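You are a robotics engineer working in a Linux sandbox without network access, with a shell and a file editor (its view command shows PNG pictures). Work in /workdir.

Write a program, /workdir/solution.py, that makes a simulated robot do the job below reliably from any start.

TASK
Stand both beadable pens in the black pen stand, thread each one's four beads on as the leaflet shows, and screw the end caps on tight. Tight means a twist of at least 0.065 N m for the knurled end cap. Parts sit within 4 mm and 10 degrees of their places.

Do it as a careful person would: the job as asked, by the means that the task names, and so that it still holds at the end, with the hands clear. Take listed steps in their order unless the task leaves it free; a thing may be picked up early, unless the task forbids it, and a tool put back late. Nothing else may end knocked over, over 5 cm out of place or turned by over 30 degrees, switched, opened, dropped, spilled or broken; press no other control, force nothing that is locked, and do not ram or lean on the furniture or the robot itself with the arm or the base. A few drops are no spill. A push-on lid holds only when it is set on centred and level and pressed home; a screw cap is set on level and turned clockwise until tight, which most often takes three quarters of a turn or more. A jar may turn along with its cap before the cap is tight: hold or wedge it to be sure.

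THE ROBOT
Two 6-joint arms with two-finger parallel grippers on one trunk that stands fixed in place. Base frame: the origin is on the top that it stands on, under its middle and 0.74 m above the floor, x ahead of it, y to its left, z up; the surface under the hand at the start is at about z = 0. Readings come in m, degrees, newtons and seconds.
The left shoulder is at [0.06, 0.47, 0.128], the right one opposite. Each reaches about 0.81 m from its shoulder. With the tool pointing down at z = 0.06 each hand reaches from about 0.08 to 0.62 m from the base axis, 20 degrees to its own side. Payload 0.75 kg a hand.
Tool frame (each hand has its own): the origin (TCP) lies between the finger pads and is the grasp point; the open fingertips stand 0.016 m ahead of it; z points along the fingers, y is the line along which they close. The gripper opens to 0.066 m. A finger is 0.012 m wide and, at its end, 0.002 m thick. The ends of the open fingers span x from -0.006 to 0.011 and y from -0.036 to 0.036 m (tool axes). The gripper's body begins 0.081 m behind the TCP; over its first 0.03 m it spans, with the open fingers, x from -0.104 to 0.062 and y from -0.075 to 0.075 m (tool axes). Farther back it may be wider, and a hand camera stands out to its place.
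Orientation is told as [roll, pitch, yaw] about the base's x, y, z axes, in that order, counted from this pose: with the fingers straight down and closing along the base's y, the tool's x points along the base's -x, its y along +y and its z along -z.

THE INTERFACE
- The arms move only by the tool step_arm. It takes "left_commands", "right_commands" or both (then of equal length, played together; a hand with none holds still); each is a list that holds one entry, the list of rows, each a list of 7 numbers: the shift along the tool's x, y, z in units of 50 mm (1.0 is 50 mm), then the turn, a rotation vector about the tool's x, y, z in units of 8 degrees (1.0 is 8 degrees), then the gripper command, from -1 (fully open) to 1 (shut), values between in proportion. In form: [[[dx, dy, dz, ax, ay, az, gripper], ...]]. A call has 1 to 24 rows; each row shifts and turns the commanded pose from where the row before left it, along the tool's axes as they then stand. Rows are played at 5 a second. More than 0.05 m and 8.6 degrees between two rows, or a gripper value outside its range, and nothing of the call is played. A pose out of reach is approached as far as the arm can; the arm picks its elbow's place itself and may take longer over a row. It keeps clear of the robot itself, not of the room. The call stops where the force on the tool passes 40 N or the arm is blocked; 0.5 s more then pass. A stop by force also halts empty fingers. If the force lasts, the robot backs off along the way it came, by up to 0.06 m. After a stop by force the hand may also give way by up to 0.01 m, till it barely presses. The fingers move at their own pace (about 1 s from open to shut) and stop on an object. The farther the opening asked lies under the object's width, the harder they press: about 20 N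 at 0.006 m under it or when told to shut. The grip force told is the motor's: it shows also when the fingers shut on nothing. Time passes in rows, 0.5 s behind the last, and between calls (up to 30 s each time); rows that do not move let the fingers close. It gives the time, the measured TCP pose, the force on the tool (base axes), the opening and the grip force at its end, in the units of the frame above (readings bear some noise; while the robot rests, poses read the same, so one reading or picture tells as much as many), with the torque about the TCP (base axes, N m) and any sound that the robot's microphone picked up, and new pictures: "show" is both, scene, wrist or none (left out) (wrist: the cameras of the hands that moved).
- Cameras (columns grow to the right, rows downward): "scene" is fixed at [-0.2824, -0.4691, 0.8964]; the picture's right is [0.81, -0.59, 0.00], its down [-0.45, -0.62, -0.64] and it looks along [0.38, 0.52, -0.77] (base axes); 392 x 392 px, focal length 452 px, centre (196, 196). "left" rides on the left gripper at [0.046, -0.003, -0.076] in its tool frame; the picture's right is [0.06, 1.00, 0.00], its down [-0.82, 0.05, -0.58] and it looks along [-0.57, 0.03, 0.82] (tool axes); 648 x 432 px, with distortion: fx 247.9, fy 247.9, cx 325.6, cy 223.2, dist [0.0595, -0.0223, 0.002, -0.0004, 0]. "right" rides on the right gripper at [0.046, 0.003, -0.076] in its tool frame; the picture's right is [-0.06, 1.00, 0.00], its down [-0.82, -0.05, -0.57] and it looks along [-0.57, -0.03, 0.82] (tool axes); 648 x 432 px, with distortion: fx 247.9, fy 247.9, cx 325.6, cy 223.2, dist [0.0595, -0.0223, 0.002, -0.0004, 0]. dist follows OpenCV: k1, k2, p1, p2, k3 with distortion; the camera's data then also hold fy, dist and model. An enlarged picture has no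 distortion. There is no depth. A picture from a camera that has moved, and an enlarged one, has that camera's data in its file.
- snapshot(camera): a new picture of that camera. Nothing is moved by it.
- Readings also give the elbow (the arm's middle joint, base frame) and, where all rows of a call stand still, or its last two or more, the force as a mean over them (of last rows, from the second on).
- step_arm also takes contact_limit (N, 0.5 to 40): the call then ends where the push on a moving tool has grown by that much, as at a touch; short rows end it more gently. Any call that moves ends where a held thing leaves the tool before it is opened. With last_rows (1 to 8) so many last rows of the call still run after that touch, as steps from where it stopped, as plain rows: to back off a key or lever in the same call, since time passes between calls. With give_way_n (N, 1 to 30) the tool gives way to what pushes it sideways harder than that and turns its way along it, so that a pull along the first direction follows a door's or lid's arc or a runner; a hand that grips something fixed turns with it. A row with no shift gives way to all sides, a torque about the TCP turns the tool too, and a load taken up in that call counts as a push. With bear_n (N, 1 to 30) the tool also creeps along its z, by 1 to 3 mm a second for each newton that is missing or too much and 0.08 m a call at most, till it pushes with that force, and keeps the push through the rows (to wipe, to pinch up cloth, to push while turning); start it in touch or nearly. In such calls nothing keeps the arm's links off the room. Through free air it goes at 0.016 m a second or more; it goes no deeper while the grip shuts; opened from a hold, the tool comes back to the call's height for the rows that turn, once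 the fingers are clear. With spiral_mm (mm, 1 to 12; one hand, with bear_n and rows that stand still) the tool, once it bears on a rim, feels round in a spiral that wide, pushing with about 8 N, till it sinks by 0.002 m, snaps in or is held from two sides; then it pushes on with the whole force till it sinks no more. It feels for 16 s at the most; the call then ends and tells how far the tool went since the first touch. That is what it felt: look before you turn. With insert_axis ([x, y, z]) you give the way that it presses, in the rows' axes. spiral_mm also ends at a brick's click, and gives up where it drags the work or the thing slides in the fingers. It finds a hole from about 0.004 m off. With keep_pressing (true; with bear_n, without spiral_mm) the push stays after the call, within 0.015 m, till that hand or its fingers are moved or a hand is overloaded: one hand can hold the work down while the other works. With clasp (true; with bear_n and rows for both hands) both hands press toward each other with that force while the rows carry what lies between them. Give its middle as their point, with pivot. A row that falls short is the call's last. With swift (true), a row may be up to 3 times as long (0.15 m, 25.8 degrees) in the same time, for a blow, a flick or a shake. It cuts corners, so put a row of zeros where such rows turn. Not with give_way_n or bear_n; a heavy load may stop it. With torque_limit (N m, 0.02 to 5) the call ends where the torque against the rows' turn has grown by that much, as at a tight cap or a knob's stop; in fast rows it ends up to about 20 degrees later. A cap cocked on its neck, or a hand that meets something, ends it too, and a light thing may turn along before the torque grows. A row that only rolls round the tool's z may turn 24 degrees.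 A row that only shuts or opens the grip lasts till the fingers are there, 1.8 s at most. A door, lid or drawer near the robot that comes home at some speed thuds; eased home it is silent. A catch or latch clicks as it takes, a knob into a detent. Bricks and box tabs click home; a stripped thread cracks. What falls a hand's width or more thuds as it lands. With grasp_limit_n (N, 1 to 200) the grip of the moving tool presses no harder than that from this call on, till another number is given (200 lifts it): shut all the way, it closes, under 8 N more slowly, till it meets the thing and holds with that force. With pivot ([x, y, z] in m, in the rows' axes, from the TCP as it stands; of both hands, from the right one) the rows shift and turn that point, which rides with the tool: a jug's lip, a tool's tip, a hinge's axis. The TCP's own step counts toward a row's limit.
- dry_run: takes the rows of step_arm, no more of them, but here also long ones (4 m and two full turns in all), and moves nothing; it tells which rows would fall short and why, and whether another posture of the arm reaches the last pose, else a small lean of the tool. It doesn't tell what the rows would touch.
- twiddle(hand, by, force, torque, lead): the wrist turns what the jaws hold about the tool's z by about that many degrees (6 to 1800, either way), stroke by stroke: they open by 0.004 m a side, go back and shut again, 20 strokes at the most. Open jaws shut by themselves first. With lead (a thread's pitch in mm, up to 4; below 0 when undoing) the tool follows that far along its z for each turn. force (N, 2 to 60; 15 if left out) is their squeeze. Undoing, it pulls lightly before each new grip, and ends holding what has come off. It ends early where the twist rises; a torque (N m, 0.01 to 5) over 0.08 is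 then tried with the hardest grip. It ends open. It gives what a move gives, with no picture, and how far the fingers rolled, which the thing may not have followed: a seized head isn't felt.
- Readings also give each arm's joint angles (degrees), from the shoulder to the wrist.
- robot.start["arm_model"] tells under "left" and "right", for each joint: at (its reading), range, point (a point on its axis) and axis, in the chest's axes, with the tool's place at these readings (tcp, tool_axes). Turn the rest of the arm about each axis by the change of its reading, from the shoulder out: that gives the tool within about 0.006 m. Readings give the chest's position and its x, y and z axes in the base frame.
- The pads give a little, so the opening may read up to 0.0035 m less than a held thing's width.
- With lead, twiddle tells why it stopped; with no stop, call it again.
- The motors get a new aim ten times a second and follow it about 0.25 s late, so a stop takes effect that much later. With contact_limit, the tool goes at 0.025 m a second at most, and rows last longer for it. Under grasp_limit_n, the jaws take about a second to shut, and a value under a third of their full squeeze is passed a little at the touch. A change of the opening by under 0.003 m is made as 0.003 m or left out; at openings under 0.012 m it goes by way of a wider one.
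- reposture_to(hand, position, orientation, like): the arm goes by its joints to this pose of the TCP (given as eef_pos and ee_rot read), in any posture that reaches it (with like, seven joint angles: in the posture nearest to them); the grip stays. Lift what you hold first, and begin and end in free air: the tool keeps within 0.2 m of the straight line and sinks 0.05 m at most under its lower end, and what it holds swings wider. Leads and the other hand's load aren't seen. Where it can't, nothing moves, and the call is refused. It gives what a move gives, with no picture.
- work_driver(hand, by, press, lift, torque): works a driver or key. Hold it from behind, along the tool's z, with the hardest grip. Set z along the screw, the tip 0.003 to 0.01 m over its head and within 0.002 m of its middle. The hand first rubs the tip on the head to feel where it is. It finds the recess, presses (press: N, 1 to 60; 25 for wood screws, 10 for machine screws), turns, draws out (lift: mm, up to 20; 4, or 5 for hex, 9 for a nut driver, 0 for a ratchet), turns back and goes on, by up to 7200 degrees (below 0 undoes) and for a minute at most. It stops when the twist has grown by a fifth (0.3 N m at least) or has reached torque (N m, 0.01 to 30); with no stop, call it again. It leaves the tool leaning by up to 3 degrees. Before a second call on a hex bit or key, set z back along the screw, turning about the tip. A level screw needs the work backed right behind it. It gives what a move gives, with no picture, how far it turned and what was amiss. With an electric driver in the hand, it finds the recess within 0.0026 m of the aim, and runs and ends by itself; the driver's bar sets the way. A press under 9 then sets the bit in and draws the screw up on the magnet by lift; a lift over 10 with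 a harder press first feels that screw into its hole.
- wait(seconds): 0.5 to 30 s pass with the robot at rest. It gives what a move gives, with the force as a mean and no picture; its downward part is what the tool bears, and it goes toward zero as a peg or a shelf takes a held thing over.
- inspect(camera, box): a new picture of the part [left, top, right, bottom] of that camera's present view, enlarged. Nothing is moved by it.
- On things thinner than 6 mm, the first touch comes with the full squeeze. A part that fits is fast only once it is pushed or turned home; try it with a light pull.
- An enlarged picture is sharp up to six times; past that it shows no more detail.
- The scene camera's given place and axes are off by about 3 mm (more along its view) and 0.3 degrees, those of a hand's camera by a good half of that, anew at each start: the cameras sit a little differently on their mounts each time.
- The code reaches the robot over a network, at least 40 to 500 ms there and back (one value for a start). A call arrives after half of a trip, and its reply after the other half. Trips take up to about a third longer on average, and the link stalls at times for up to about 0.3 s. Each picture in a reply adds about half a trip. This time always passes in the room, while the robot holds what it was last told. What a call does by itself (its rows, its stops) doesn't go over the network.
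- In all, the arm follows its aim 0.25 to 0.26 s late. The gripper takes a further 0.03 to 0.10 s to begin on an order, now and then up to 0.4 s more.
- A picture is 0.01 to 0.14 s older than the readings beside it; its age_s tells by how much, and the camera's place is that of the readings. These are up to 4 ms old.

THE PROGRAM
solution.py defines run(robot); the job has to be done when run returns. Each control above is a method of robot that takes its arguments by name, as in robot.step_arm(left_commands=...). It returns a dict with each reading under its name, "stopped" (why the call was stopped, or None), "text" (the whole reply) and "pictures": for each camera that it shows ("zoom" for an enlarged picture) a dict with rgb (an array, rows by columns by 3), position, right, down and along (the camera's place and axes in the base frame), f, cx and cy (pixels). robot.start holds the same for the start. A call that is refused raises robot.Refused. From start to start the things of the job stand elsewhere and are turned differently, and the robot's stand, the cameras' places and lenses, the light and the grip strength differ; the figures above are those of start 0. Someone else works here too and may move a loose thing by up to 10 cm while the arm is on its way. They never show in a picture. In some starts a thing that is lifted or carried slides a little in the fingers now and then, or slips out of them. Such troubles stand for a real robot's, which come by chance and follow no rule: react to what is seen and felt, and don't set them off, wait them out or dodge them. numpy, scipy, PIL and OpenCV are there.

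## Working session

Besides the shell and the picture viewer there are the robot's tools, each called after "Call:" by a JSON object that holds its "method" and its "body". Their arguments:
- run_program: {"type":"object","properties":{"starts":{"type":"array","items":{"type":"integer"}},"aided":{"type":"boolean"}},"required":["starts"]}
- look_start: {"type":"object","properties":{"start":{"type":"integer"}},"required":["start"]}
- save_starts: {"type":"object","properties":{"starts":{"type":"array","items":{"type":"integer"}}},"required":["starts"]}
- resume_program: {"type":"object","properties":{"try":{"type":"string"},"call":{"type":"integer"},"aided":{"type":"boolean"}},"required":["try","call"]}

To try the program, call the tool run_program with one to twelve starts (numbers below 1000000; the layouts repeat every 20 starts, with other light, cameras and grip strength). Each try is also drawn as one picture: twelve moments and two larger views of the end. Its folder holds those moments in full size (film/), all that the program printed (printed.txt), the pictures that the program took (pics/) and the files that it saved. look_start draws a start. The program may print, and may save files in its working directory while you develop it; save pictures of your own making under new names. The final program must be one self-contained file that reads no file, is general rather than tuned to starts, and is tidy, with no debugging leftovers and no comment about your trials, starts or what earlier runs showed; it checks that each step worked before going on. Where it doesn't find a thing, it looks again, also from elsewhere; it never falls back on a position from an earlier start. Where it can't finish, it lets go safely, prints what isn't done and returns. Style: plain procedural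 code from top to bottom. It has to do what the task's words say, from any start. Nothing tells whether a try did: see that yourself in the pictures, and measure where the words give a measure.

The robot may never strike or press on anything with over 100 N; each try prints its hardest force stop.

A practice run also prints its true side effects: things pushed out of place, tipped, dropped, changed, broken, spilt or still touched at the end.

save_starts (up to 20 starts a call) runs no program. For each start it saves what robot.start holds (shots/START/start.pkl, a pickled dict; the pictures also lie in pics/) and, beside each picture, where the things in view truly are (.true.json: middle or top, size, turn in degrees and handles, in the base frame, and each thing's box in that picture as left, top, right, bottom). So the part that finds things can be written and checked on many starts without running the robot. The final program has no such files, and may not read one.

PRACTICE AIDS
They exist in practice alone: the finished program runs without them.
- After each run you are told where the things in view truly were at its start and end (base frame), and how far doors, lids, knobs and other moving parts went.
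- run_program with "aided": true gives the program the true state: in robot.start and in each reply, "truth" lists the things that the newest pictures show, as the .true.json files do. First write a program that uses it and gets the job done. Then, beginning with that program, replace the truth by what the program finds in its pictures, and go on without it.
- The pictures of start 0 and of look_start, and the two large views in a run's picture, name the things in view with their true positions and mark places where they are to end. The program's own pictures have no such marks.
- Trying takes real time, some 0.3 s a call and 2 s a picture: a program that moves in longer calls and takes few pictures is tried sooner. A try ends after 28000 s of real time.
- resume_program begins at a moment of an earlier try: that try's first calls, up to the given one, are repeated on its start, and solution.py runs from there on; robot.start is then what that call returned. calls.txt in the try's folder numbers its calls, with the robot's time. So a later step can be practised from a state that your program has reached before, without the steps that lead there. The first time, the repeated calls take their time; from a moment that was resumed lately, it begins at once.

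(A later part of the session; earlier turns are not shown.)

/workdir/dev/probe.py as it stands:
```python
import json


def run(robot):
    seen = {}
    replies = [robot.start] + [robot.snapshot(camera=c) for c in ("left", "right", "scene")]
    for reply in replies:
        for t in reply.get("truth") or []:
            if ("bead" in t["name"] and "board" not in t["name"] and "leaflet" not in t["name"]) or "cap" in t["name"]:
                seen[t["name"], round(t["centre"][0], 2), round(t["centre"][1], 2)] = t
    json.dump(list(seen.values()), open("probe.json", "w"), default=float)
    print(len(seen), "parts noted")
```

Call:
{"method": "resume_program", "body": {"try": "054_start2003", "call": 531, "aided": true}}

```text
start 2003: the program ran to its end; ended at 770 s after 3 calls; force stops 0; side effects: none; picture: runs/071_start2003/film.png
truly, at the start (base frame, m): black pen stand middle [0.157, -0.042, 0.024], turned -101.0 degrees; pink beadable pen middle [0.208, 0.135, 0.078], turned -90.0 degrees; purple round bead middle [0.15, -0.222, 0.014], turned 45.0 degrees; gold spacer bead middle [0.172, 0.206, 0.01], turned 94.0 degrees; white faceted bead middle [0.142, -0.317, 0.013], turned 165.0 degrees; red round bead middle [0.213, 0.179, 0.014], turned 123.0 degrees; teal beadable pen middle [0.208, -0.245, 0.078], turned -90.0 degrees; blue round bead middle [0.104, 0.102, 0.014], turned 31.0 degrees; yellow faceted bead middle [0.227, 0.078, 0.013], turned 121.0 degrees; silver spacer bead middle [0.234, -0.178, 0.01], turned -80.0 degrees; green round bead middle [0.035, -0.191, 0.008], turned -115.0 degrees; knurled end cap middle [0.176, 0.081, 0.013], turned 149.0 degrees; knurled end cap middle [0.137, -0.263, 0.013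], turned 96.0 degrees; beaded pens leaflet middle [0.397, -0.183, 0.133], turned -98.0 degrees; bead board middle [0.15, 0.135, 0.025], turned -90.0 degrees; pink t-shirt middle [0.413, -0.511, 0.026], its own corners (two of the hem, then the upper outer ends) [[0.43, -0.518, 0.001], [0.396, -0.46, 0.001], [0.374, -0.424, 0.006], [0.479, -0.584, 0.001]], the middle of its top edge [0.412, -0.396, 0.005], 24% lying open
truly, at the end (base frame, m): black pen stand middle [0.157, -0.042, 0.024], turned -101.0 degrees; pink beadable pen middle [0.164, -0.003, 0.076], turned 169.0 degrees; purple round bead middle [0.164, -0.003, 0.089], turned 102.0 degrees; gold spacer bead middle [0.164, -0.003, 0.101], turned 76.0 degrees; white faceted bead middle [0.164, -0.002, 0.112], turned -58.0 degrees; red round bead middle [0.164, -0.003, 0.127], turned 138.0 degrees; teal beadable pen middle [0.149, -0.081, 0.076], turned 80.0 degrees; blue round bead middle [0.15, -0.081, 0.089], turned 5.0 degrees; yellow faceted bead middle [0.149, -0.081, 0.104], turned -35.0 degrees; silver spacer bead middle [0.15, -0.081, 0.115], turned -169.0 degrees; green round bead middle [0.149, -0.081, 0.127], turned -143.0 degrees; knurled end cap middle [0.149, -0.081, 0.144], turned 8.0 degrees; knurled end cap middle [0.136, -0.264, 0.013], turned 96.0 degrees; bead board middle [0.149, -0.246, 0.025], turned -90.0 degrees; beaded pens leaflet middle [0.397, -0.183, 0.133], turned -98.0 degrees; bead board middle [0.15, 0.135, 0.025], turned -90.0 degrees
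12 parts noted
```

Call:
{"method": "resume_program", "body": {"try": "054_start2003", "call": 671, "aided": true}}

```text
start 2003: the program ran to its end; ended at 956 s after 3 calls; force stops 0; side effects: none; picture: runs/072_start2003/film.png
truly, at the start (base frame, m): black pen stand middle [0.157, -0.042, 0.024], turned -101.0 degrees; pink beadable pen middle [0.208, 0.135, 0.078], turned -90.0 degrees; purple round bead middle [0.15, -0.222, 0.014], turned 45.0 degrees; gold spacer bead middle [0.172, 0.206, 0.01], turned 94.0 degrees; white faceted bead middle [0.142, -0.317, 0.013], turned 165.0 degrees; red round bead middle [0.213, 0.179, 0.014], turned 123.0 degrees; teal beadable pen middle [0.208, -0.245, 0.078], turned -90.0 degrees; blue round bead middle [0.104, 0.102, 0.014], turned 31.0 degrees; yellow faceted bead middle [0.227, 0.078, 0.013], turned 121.0 degrees; silver spacer bead middle [0.234, -0.178, 0.01], turned -80.0 degrees; green round bead middle [0.035, -0.191, 0.008], turned -115.0 degrees; knurled end cap middle [0.176, 0.081, 0.013], turned 149.0 degrees; knurled end cap middle [0.137, -0.263, 0.013], turned 96.0 degrees; beaded pens leaflet middle [0.397, -0.183, 0.133], turned -98.0 degrees; bead board middle [0.15, 0.135, 0.025], turned -90.0 degrees; pink t-shirt middle [0.413, -0.511, 0.026], its own corners (two of the hem, then the upper outer ends) [[0.43, -0.518, 0.001], [0.396, -0.46, 0.001], [0.374, -0.424, 0.006], [0.479, -0.584, 0.001]], the middle of its top edge [0.412, -0.396, 0.005], 24% lying open
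truly, at the end (base frame, m): black pen stand middle [0.157, -0.042, 0.024], turned -101.0 degrees; pink beadable pen middle [0.164, -0.003, 0.076], turned 169.0 degrees; purple round bead middle [0.164, -0.003, 0.089], turned 102.0 degrees; gold spacer bead middle [0.164, -0.003, 0.101], turned 76.0 degrees; white faceted bead middle [0.164, -0.002, 0.112], turned -58.0 degrees; red round bead middle [0.164, -0.003, 0.127], turned 138.0 degrees; teal beadable pen middle [0.15, -0.081, 0.076], turned 76.0 degrees; blue round bead middle [0.15, -0.081, 0.089], turned 0.0 degrees; yellow faceted bead middle [0.15, -0.081, 0.104], turned -41.0 degrees; silver spacer bead middle [0.15, -0.081, 0.115], turned -175.0 degrees; green round bead middle [0.15, -0.081, 0.127], turned -150.0 degrees; knurled end cap middle [0.15, -0.081, 0.142], turned -22.0 degrees; knurled end cap middle [0.164, -0.003, 0.144], turned 65.0 degrees; bead board middle [0.15, 0.135, 0.025], turned -90.0 degrees; bead board middle [0.149, -0.246, 0.025], turned -90.0 degrees; beaded pens leaflet middle [0.397, -0.183, 0.133], turned -98.0 degrees
12 parts noted
```

Call:
{"method": "resume_program", "body": {"try": "054_start2002", "call": 495, "aided": true}}

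```text
start 2002: the program ran to its end; ended at 692 s after 3 calls; force stops 0; side effects: none; picture: runs/073_start2002/film.png
truly, at the start (base frame, m): black pen stand middle [0.218, -0.021, 0.024], turned -91.0 degrees; pink beadable pen middle [0.258, 0.185, 0.078], turned -90.0 degrees; purple round bead middle [0.14, -0.143, 0.014], turned -90.0 degrees; gold spacer bead middle [0.183, 0.273, 0.004], turned 146.0 degrees; white faceted bead middle [0.244, -0.125, 0.013], turned -125.0 degrees; red round bead middle [0.257, 0.235, 0.014], turned -162.0 degrees; teal beadable pen middle [0.258, -0.195, 0.078], turned -90.0 degrees; blue round bead middle [0.253, 0.096, 0.008], turned -112.0 degrees; yellow faceted bead middle [0.323, 0.184, 0.007], turned 114.0 degrees; silver spacer bead middle [0.25, -0.253, 0.01], turned 79.0 degrees; green round bead middle [0.182, -0.205, 0.014], turned -115.0 degrees; knurled end cap middle [0.226, 0.175, 0.013], turned 100.0 degrees; knurled end cap middle [0.195, -0.264, 0.013], turned 22.0 degrees; beaded pens leaflet middle [0.466, 0.078, 0.133], turned -94.0 degrees; pink t-shirt middle [0.462, -0.461, 0.026], its own corners (two of the hem, then the upper outer ends) [[0.48, -0.468, 0.001], [0.446, -0.41, 0.001], [0.424, -0.374, 0.005], [0.529, -0.534, 0.001]], the middle of its top edge [0.461, -0.346, 0.001], 24% lying open; bead board middle [0.2, 0.185, 0.025], turned -90.0 degrees
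truly, at the end (base frame, m): black pen stand middle [0.218, -0.021, 0.024], turned -91.0 degrees; pink beadable pen middle [0.219, 0.019, 0.076], turned 179.0 degrees; purple round bead middle [0.219, 0.019, 0.089], turned 53.0 degrees; gold spacer bead middle [0.219, 0.019, 0.101], turned 171.0 degrees; white faceted bead middle [0.219, 0.02, 0.112], turned 152.0 degrees; red round bead middle [0.219, 0.02, 0.127], turned 73.0 degrees; teal beadable pen middle [0.218, -0.061, 0.076], turned -90.0 degrees; blue round bead middle [0.218, -0.061, 0.089], turned -141.0 degrees; yellow faceted bead middle [0.218, -0.061, 0.104], turned 69.0 degrees; silver spacer bead middle [0.218, -0.06, 0.115], turned 84.0 degrees; green round bead middle [0.218, -0.06, 0.127], turned -143.0 degrees; knurled end cap middle [0.177, 0.194, 0.013], turned 95.0 degrees; knurled end cap middle [0.218, -0.061, 0.144], turned 38.0 degrees; bead board middle [0.2, -0.196, 0.025], turned -90.0 degrees; beaded pens leaflet middle [0.466, 0.078, 0.133], turned -94.0 degrees; bead board middle [0.2, 0.185, 0.025], turned -90.0 degrees
12 parts noted
```

Call:
{"method": "resume_program", "body": {"try": "054_start2002", "call": 631, "aided": true}}

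```text
start 2002: the program ran to its end; ended at 868 s after 3 calls; force stops 0; side effects: none; picture: runs/074_start2002/film.png
truly, at the start (base frame, m): black pen stand middle [0.218, -0.021, 0.024], turned -91.0 degrees; pink beadable pen middle [0.258, 0.185, 0.078], turned -90.0 degrees; purple round bead middle [0.14, -0.143, 0.014], turned -90.0 degrees; gold spacer bead middle [0.183, 0.273, 0.004], turned 146.0 degrees; white faceted bead middle [0.244, -0.125, 0.013], turned -125.0 degrees; red round bead middle [0.257, 0.235, 0.014], turned -162.0 degrees; teal beadable pen middle [0.258, -0.195, 0.078], turned -90.0 degrees; blue round bead middle [0.253, 0.096, 0.008], turned -112.0 degrees; yellow faceted bead middle [0.323, 0.184, 0.007], turned 114.0 degrees; silver spacer bead middle [0.25, -0.253, 0.01], turned 79.0 degrees; green round bead middle [0.182, -0.205, 0.014], turned -115.0 degrees; knurled end cap middle [0.226, 0.175, 0.013], turned 100.0 degrees; knurled end cap middle [0.195, -0.264, 0.013], turned 22.0 degrees; beaded pens leaflet middle [0.466, 0.078, 0.133], turned -94.0 degrees; pink t-shirt middle [0.462, -0.461, 0.026], its own corners (two of the hem, then the upper outer ends) [[0.48, -0.468, 0.001], [0.446, -0.41, 0.001], [0.424, -0.374, 0.005], [0.529, -0.534, 0.001]], the middle of its top edge [0.461, -0.346, 0.001], 24% lying open; bead board middle [0.2, 0.185, 0.025], turned -90.0 degrees
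truly, at the end (base frame, m): black pen stand middle [0.218, -0.021, 0.024], turned -91.0 degrees; pink beadable pen middle [0.218, 0.02, 0.076], turned 179.0 degrees; purple round bead middle [0.218, 0.02, 0.089], turned 56.0 degrees; gold spacer bead middle [0.218, 0.02, 0.101], turned 173.0 degrees; white faceted bead middle [0.218, 0.02, 0.112], turned 153.0 degrees; red round bead middle [0.218, 0.019, 0.127], turned 75.0 degrees; teal beadable pen middle [0.218, -0.061, 0.076], turned -95.0 degrees; blue round bead middle [0.217, -0.061, 0.089], turned -153.0 degrees; yellow faceted bead middle [0.217, -0.061, 0.104], turned 52.0 degrees; silver spacer bead middle [0.217, -0.061, 0.115], turned 57.0 degrees; green round bead middle [0.217, -0.061, 0.127], turned -167.0 degrees; knurled end cap middle [0.218, 0.02, 0.144], turned 179.0 degrees; knurled end cap middle [0.218, -0.061, 0.142], turned 10.0 degrees; bead board middle [0.2, 0.185, 0.025], turned -90.0 degrees; beaded pens leaflet middle [0.466, 0.078, 0.133], turned -94.0 degrees; bead board middle [0.2, -0.196, 0.025], turned -90.0 degrees
12 parts noted
```

```bash
cd /workdir/dev && cp final_v11.py ../solution.py; python3 an_caps.py | tail -9
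python3 - <<'E'
import glob, cv2, numpy as np
run='054_start2000'
C=[l.split() for l in open('/workdir/runs/%s/calls.txt'%run)]
ins=[(int(c[0]),c[1]) for c in C if c[3]=='inspect']
pics=sorted(glob.glob('/workdir/runs/%s/pics/*_zoom.png'%run),key=lambda p:int(p.split('/')[-1].split('_')[0]))
ims=[]
for (n,t),p in zip(ins,pics):
    if 226<=n<=340:
        im=cv2.resize(cv2.imread(p),(213,142),interpolation=cv2.INTER_AREA); cv2.putText(im,'%d %ss'%(n,t),(3,14),0,0.45,(0,255,255),1,cv2.LINE_AA); ims.append(im)
while len(ims)%6: ims.append(0*ims[0])
cv2.imwrite('/workdir/tmp/m.png',np.vstack([np.hstack(ims[k:k+6]) for k in range(0,len(ims),6)]))
print(' '.join(c[0]+':'+c[3][:4] for c in C[224:256]))
E
```

```text
2004 teal z 0.144 turned 1112
2004 teal z 0.142 replay against the end: 0
2004 pink z 0.144 turned 1111
2003 teal z 0.144 turned 1105
2003 teal z 0.142 replay against the end: -1
2003 pink z 0.144 turned 1114
2002 teal z 0.144 turned 1103
2002 teal z 0.142 replay against the end: 0
2002 pink z 0.144 turned 1107
225:wait 226:insp 227:step 228:step 229:step 230:step 231:insp 232:insp 233:repo 234:step 235:step 236:insp 237:step 238:step 239:step 240:step 241:step 242:step 243:insp 244:step 245:step 246:repo 247:step 248:wait 249:step 250:step 251:step 252:step 253:insp 254:step 255:insp 256:insp
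```

View /workdir/tmp/m.png

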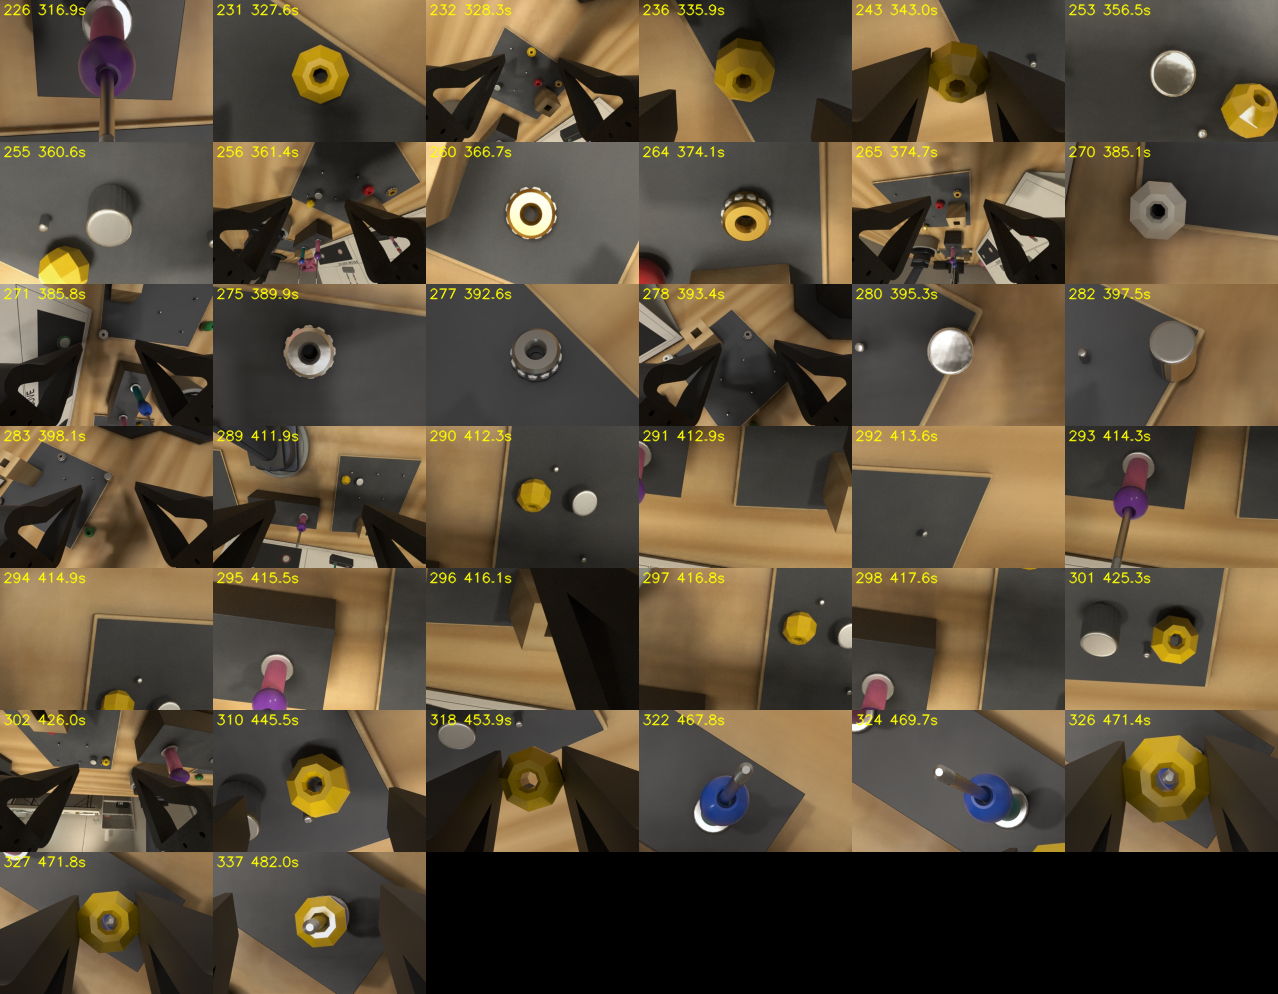

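```bash
cd /workdir/dev && cp probe.py ../solution.py
```

```text
(no output)
```

Call:
{"method": "resume_program", "body": {"try": "054_start2001", "call": 526, "aided": true}}

```text
start 2001: the program ran to its end; ended at 726 s after 3 calls; force stops 0; side effects: none; picture: runs/075_start2001/film.png
truly, at the start (base frame, m): black pen stand middle [0.248, -0.017, 0.024], turned 94.0 degrees; pink beadable pen middle [0.258, 0.185, 0.078], turned -90.0 degrees; purple round bead middle [0.156, -0.298, 0.008], turned 25.0 degrees; gold spacer bead middle [0.101, 0.202, 0.004], turned -1.0 degrees; white faceted bead middle [0.097, -0.284, 0.008], turned -39.0 degrees; red round bead middle [0.23, 0.237, 0.014], turned -86.0 degrees; teal beadable pen middle [0.258, -0.195, 0.078], turned -90.0 degrees; blue round bead middle [0.185, 0.254, 0.014], turned -121.0 degrees; yellow faceted bead middle [0.141, 0.261, 0.013], turned 75.0 degrees; silver spacer bead middle [0.299, -0.123, 0.004], turned 13.0 degrees; green round bead middle [0.264, -0.257, 0.014], turned 162.0 degrees; knurled end cap middle [0.159, 0.171, 0.013], turned 10.0 degrees; knurled end cap middle [0.112, -0.223, 0.013], turned 89.0 degrees; beaded pens leaflet middle [0.461, -0.016, 0.133], turned -94.0 degrees; bead board middle [0.2, 0.185, 0.025], turned -90.0 degrees; bead board middle [0.2, -0.195, 0.025], turned -90.0 degrees
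truly, at the end (base frame, m): black pen stand middle [0.248, -0.017, 0.024], turned 94.0 degrees; pink beadable pen middle [0.245, 0.023, 0.076], turned -175.0 degrees; red round bead middle [0.245, 0.022, 0.127], turned -39.0 degrees; teal beadable pen middle [0.251, -0.057, 0.076], turned -85.0 degrees; blue round bead middle [0.251, -0.058, 0.089], turned 131.0 degrees; yellow faceted bead middle [0.251, -0.058, 0.104], turned -88.0 degrees; silver spacer bead middle [0.251, -0.058, 0.115], turned -104.0 degrees; green round bead middle [0.251, -0.058, 0.127], turned 179.0 degrees; knurled end cap middle [0.159, 0.171, 0.013], turned 10.0 degrees; knurled end cap middle [0.251, -0.057, 0.144], turned 82.0 degrees; beaded pens leaflet middle [0.461, -0.016, 0.133], turned -94.0 degrees; bead board middle [0.198, -0.195, 0.025], turned -90.0 degrees; bead board middle [0.2, 0.185, 0.025], turned -90.0 degrees
12 parts noted
```

Call:
{"method": "resume_program", "body": {"try": "054_start2001", "call": 659, "aided": true}}

```text
start 2001: the program ran to its end; ended at 896 s after 3 calls; force stops 0; side effects: none; picture: runs/076_start2001/film.png
truly, at the start (base frame, m): black pen stand middle [0.248, -0.017, 0.024], turned 94.0 degrees; pink beadable pen middle [0.258, 0.185, 0.078], turned -90.0 degrees; purple round bead middle [0.156, -0.298, 0.008], turned 25.0 degrees; gold spacer bead middle [0.101, 0.202, 0.004], turned -1.0 degrees; white faceted bead middle [0.097, -0.284, 0.008], turned -39.0 degrees; red round bead middle [0.23, 0.237, 0.014], turned -86.0 degrees; teal beadable pen middle [0.258, -0.195, 0.078], turned -90.0 degrees; blue round bead middle [0.185, 0.254, 0.014], turned -121.0 degrees; yellow faceted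 bead middle [0.141, 0.261, 0.013], turned 75.0 degrees; silver spacer bead middle [0.299, -0.123, 0.004], turned 13.0 degrees; green round bead middle [0.264, -0.257, 0.014], turned 162.0 degrees; knurled end cap middle [0.159, 0.171, 0.013], turned 10.0 degrees; knurled end cap middle [0.112, -0.223, 0.013], turned 89.0 degrees; beaded pens leaflet middle [0.461, -0.016, 0.133], turned -94.0 degrees; bead board middle [0.2, 0.185, 0.025], turned -90.0 degrees; bead board middle [0.2, -0.195, 0.025], turned -90.0 degrees
truly, at the end (base frame, m): black pen stand middle [0.248, -0.017, 0.024], turned 94.0 degrees; pink beadable pen middle [0.245, 0.023, 0.076], turned -175.0 degrees; purple round bead middle [0.245, 0.023, 0.089], turned 28.0 degrees; gold spacer bead middle [0.245, 0.023, 0.101], turned -58.0 degrees; white faceted bead middle [0.245, 0.023, 0.112], turned -127.0 degrees; red round bead middle [0.245, 0.023, 0.127], turned -39.0 degrees; teal beadable pen middle [0.251, -0.057, 0.076], turned -88.0 degrees; blue round bead middle [0.251, -0.058, 0.089], turned 127.0 degrees; yellow faceted bead middle [0.251, -0.058, 0.104], turned -93.0 degrees; silver spacer bead middle [0.251, -0.058, 0.115], turned -109.0 degrees; green round bead middle [0.251, -0.058, 0.127], turned 172.0 degrees; knurled end cap middle [0.245, 0.023, 0.144], turned 120.0 degrees; knurled end cap middle [0.251, -0.057, 0.142], turned 36.0 degrees; beaded pens leaflet middle [0.461, -0.016, 0.133], turned -94.0 degrees; bead board middle [0.2, 0.185, 0.025], turned -90.0 degrees; bead board middle [0.198, -0.195, 0.025], turned -90.0 degrees
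12 parts noted
```

Call:
{"method": "resume_program", "body": {"try": "054_start2000", "call": 554, "aided": true}}

```text
start 2000: the program ran to its end; ended at 751 s after 3 calls; force stops 0; side effects: none; picture: runs/077_start2000/film.png
truly, at the start (base frame, m): black pen stand middle [0.121, 0.001, 0.024], turned -95.0 degrees; pink beadable pen middle [0.158, 0.185, 0.078], turned -90.0 degrees; purple round bead middle [0.113, -0.216, 0.014], turned -174.0 degrees; white faceted bead middle [0.182, -0.121, 0.013], turned -64.0 degrees; red round bead middle [0.123, 0.206, 0.014], turned 73.0 degrees; teal beadable pen middle [0.158, -0.195, 0.078], turned -90.0 degrees; yellow faceted bead middle [0.076, 0.253, 0.013], turned 33.0 degrees; silver spacer bead middle [0.121, -0.258, 0.01], turned -110.0 degrees; green round bead middle [0.0, -0.159, 0.008], turned -26.0 degrees; knurled end cap middle [0.055, 0.15, 0.013], turned 29.0 degrees; knurled end cap middle [0.014, -0.26, 0.013], turned 138.0 degrees; pink t-shirt middle [0.362, -0.461, 0.026], its own corners (two of the hem, then the upper outer ends) [[0.38, -0.468, 0.001], [0.346, -0.41, 0.001], [0.324, -0.374, 0.005], [0.429, -0.534, 0.001]], the middle of its top edge [0.362, -0.346, 0.001], 24% lying open; bead board middle [0.1, -0.195, 0.025], turned -90.0 degrees; beaded pens leaflet middle [0.338, 0.031, 0.133], turned -99.0 degrees
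truly, at the end (base frame, m): black pen stand middle [0.121, 0.001, 0.024], turned -95.0 degrees; pink beadable pen middle [0.125, 0.041, 0.076], turned -5.0 degrees; purple round bead middle [0.125, 0.041, 0.089], turned -65.0 degrees; white faceted bead middle [0.125, 0.041, 0.112], turned 72.0 degrees; red round bead middle [0.125, 0.041, 0.127], turned -2.0 degrees; teal beadable pen middle [0.118, -0.039, 0.076], turned -95.0 degrees; blue round bead middle [0.118, -0.04, 0.089], turned 10.0 degrees; yellow faceted bead middle [0.118, -0.04, 0.104], turned 148.0 degrees; silver spacer bead middle [0.118, -0.039, 0.115], turned -86.0 degrees; green round bead middle [0.118, -0.039, 0.127], turned 82.0 degrees; knurled end cap middle [0.118, -0.039, 0.144], turned -40.0 degrees; knurled end cap middle [0.018, -0.261, 0.013], turned 138.0 degrees; bead board middle [0.104, -0.196, 0.025], turned -90.0 degrees; beaded pens leaflet middle [0.338, 0.031, 0.133], turned -99.0 degrees; bead board middle [0.1, 0.185, 0.025], turned -90.0 degrees; pink t-shirt middle [0.362, -0.461, 0.026], its own corners (two of the hem, then the upper outer ends) [[0.38, -0.468, 0.001], [0.346, -0.41, 0.001], [0.324, -0.374, 0.005], [0.429, -0.534, 0.001]], the middle of its top edge [0.362, -0.346, 0.001], 24% lying open
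11 parts noted
```

Call:
{"method": "resume_program", "body": {"try": "054_start2000", "call": 682, "aided": true}}

```text
start 2000: the program ran to its end; ended at 903 s after 3 calls; force stops 0; side effects: none; picture: runs/078_start2000/film.png
truly, at the start (base frame, m): black pen stand middle [0.121, 0.001, 0.024], turned -95.0 degrees; pink beadable pen middle [0.158, 0.185, 0.078], turned -90.0 degrees; purple round bead middle [0.113, -0.216, 0.014], turned -174.0 degrees; white faceted bead middle [0.182, -0.121, 0.013], turned -64.0 degrees; red round bead middle [0.123, 0.206, 0.014], turned 73.0 degrees; teal beadable pen middle [0.158, -0.195, 0.078], turned -90.0 degrees; yellow faceted bead middle [0.076, 0.253, 0.013], turned 33.0 degrees; silver spacer bead middle [0.121, -0.258, 0.01], turned -110.0 degrees; green round bead middle [0.0, -0.159, 0.008], turned -26.0 degrees; knurled end cap middle [0.055, 0.15, 0.013], turned 29.0 degrees; knurled end cap middle [0.014, -0.26, 0.013], turned 138.0 degrees; pink t-shirt middle [0.362, -0.461, 0.026], its own corners (two of the hem, then the upper outer ends) [[0.38, -0.468, 0.001], [0.346, -0.41, 0.001], [0.324, -0.374, 0.005], [0.429, -0.534, 0.001]], the middle of its top edge [0.362, -0.346, 0.001], 24% lying open; bead board middle [0.1, -0.195, 0.025], turned -90.0 degrees; beaded pens leaflet middle [0.338, 0.031, 0.133], turned -99.0 degrees
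truly, at the end (base frame, m): black pen stand middle [0.121, 0.001, 0.024], turned -95.0 degrees; pink beadable pen middle [0.125, 0.04, 0.076], turned -6.0 degrees; purple round bead middle [0.125, 0.041, 0.089], turned -66.0 degrees; gold spacer bead middle [0.125, 0.041, 0.101], turned -82.0 degrees; white faceted bead middle [0.126, 0.041, 0.112], turned 71.0 degrees; red round bead middle [0.125, 0.041, 0.127], turned -3.0 degrees; teal beadable pen middle [0.118, -0.039, 0.076], turned -99.0 degrees; blue round bead middle [0.118, -0.04, 0.089], turned 5.0 degrees; yellow faceted bead middle [0.118, -0.04, 0.104], turned 141.0 degrees; green round bead middle [0.118, -0.039, 0.127], turned 74.0 degrees; knurled end cap middle [0.118, -0.039, 0.142], turned -70.0 degrees; knurled end cap middle [0.125, 0.04, 0.144], turned 30.0 degrees; bead board middle [0.1, 0.185, 0.025], turned -90.0 degrees; beaded pens leaflet middle [0.338, 0.031, 0.133], turned -99.0 degrees; bead board middle [0.104, -0.196, 0.025], turned -90.0 degrees
12 parts noted
```

```bash
cd /workdir/dev && cp final_v11.py ../solution.py; python3 an_caps.py | grep turned | sort | awk '{printf "%s %s %s; ", $1,$2,$6}'; echo
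python3 - <<'E'
import glob, cv2, numpy as np
run='054_start2009'
C=[l.split() for l in open('/workdir/runs/%s/calls.txt'%run)]
ins=[(int(c[0]),c[1]) for c in C if c[3]=='inspect']
pics=sorted(glob.glob('/workdir/runs/%s/pics/*_zoom.png'%run),key=lambda p:int(p.split('/')[-1].split('_')[0]))
ims=[]
for (n,t),p in zip(ins,pics):
    if 300<=n<=499:
        im=cv2.resize(cv2.imread(p),(142,95),interpolation=cv2.INTER_AREA); cv2.putText(im,'%d'%n,(3,12),0,0.4,(0,255,255),1,cv2.LINE_AA); ims.append(im)
while len(ims)%9: ims.append(0*ims[0])
cv2.imwrite('/workdir/tmp/m.png',np.vstack([np.hstack(ims[k:k+9]) for k in range(0,len(ims),9)]))
E
```

```text
2000 pink 1109; 2000 teal 1106; 2001 pink 1118; 2001 teal 1123; 2002 pink 1107; 2002 teal 1103; 2003 pink 1114; 2003 teal 1105; 2004 pink 1111; 2004 teal 1112; 2005 pink 1109; 2005 teal 1111; 2006 pink 1108; 2006 teal 1119; 2007 pink 1122; 2007 teal 1105; 2008 pink 1112; 2008 teal 1103; 2009 pink 1113; 2009 teal 1111; 2010 pink 1122; 2010 teal 1101; 2011 pink 1109; 2011 teal 1111; 
```

View /workdir/tmp/m.png

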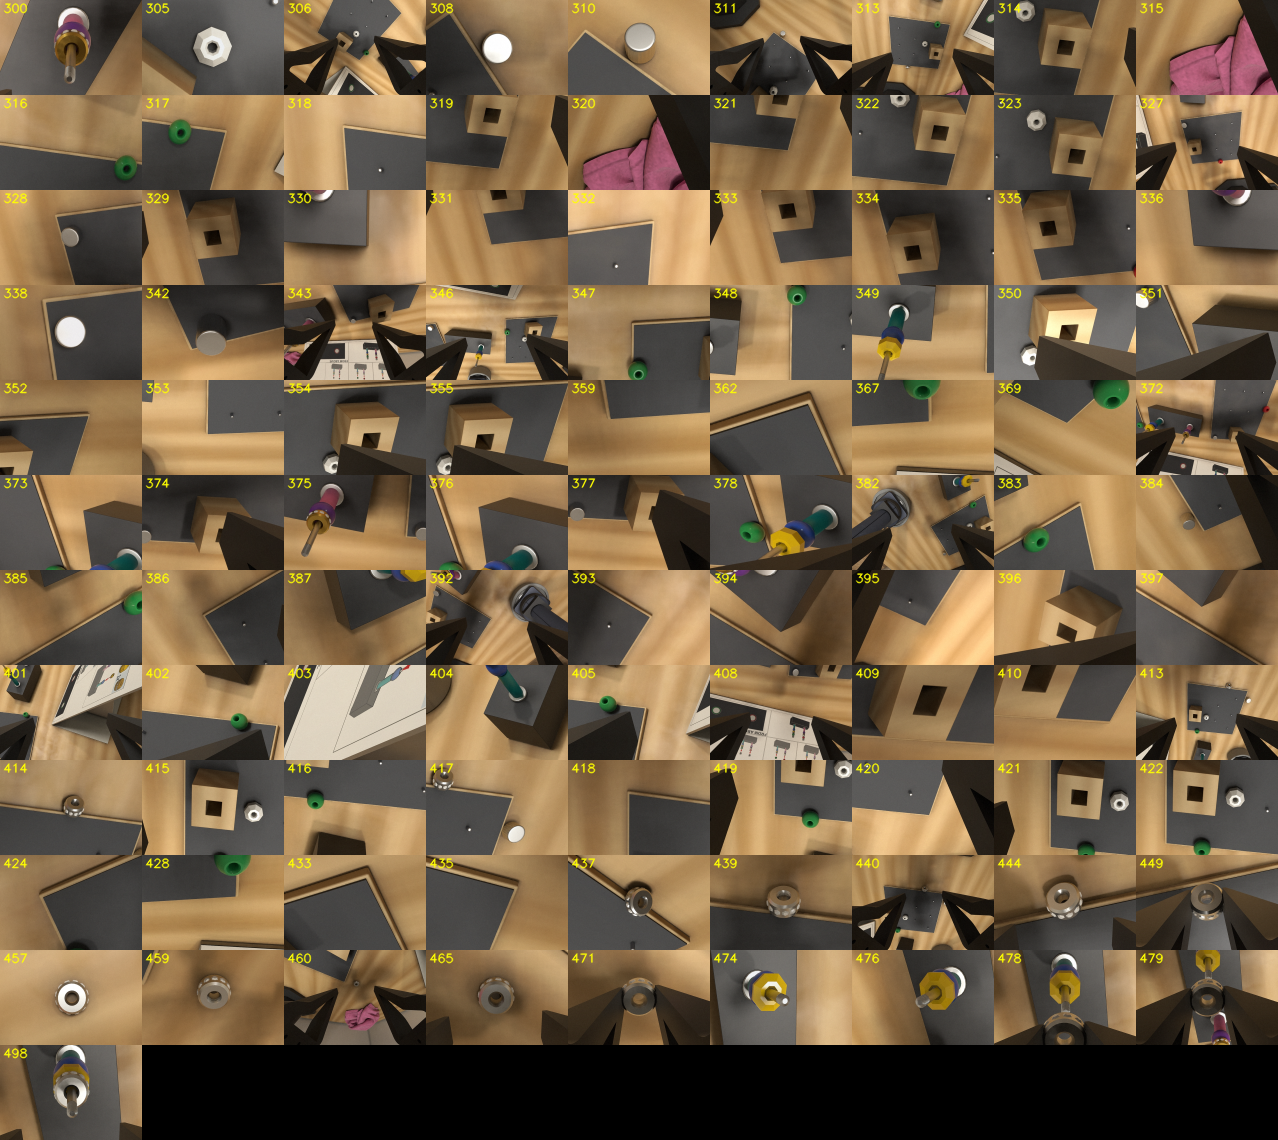

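```bash
cd /workdir && for d in runs/054_*; do cmp solution.py $d/solution.py || echo differs $d; done; echo compared; python3 -B -c "import solution; print(solution.run)"; grep -c -i "truth\|open(\|probe\|pickle" solution.py; tail -8 solution.py
```

```text
compared
<function run at 0x7f70d97523e0>
0
    for arm in world["arms"]:
        leave_off(robot, world, arm)
    if reason:
        print(reason)
    for step in undone:
        print("Not done:", wording(*step))
    if not undone:
        print("Both pens are beaded and their caps are tight.")
```

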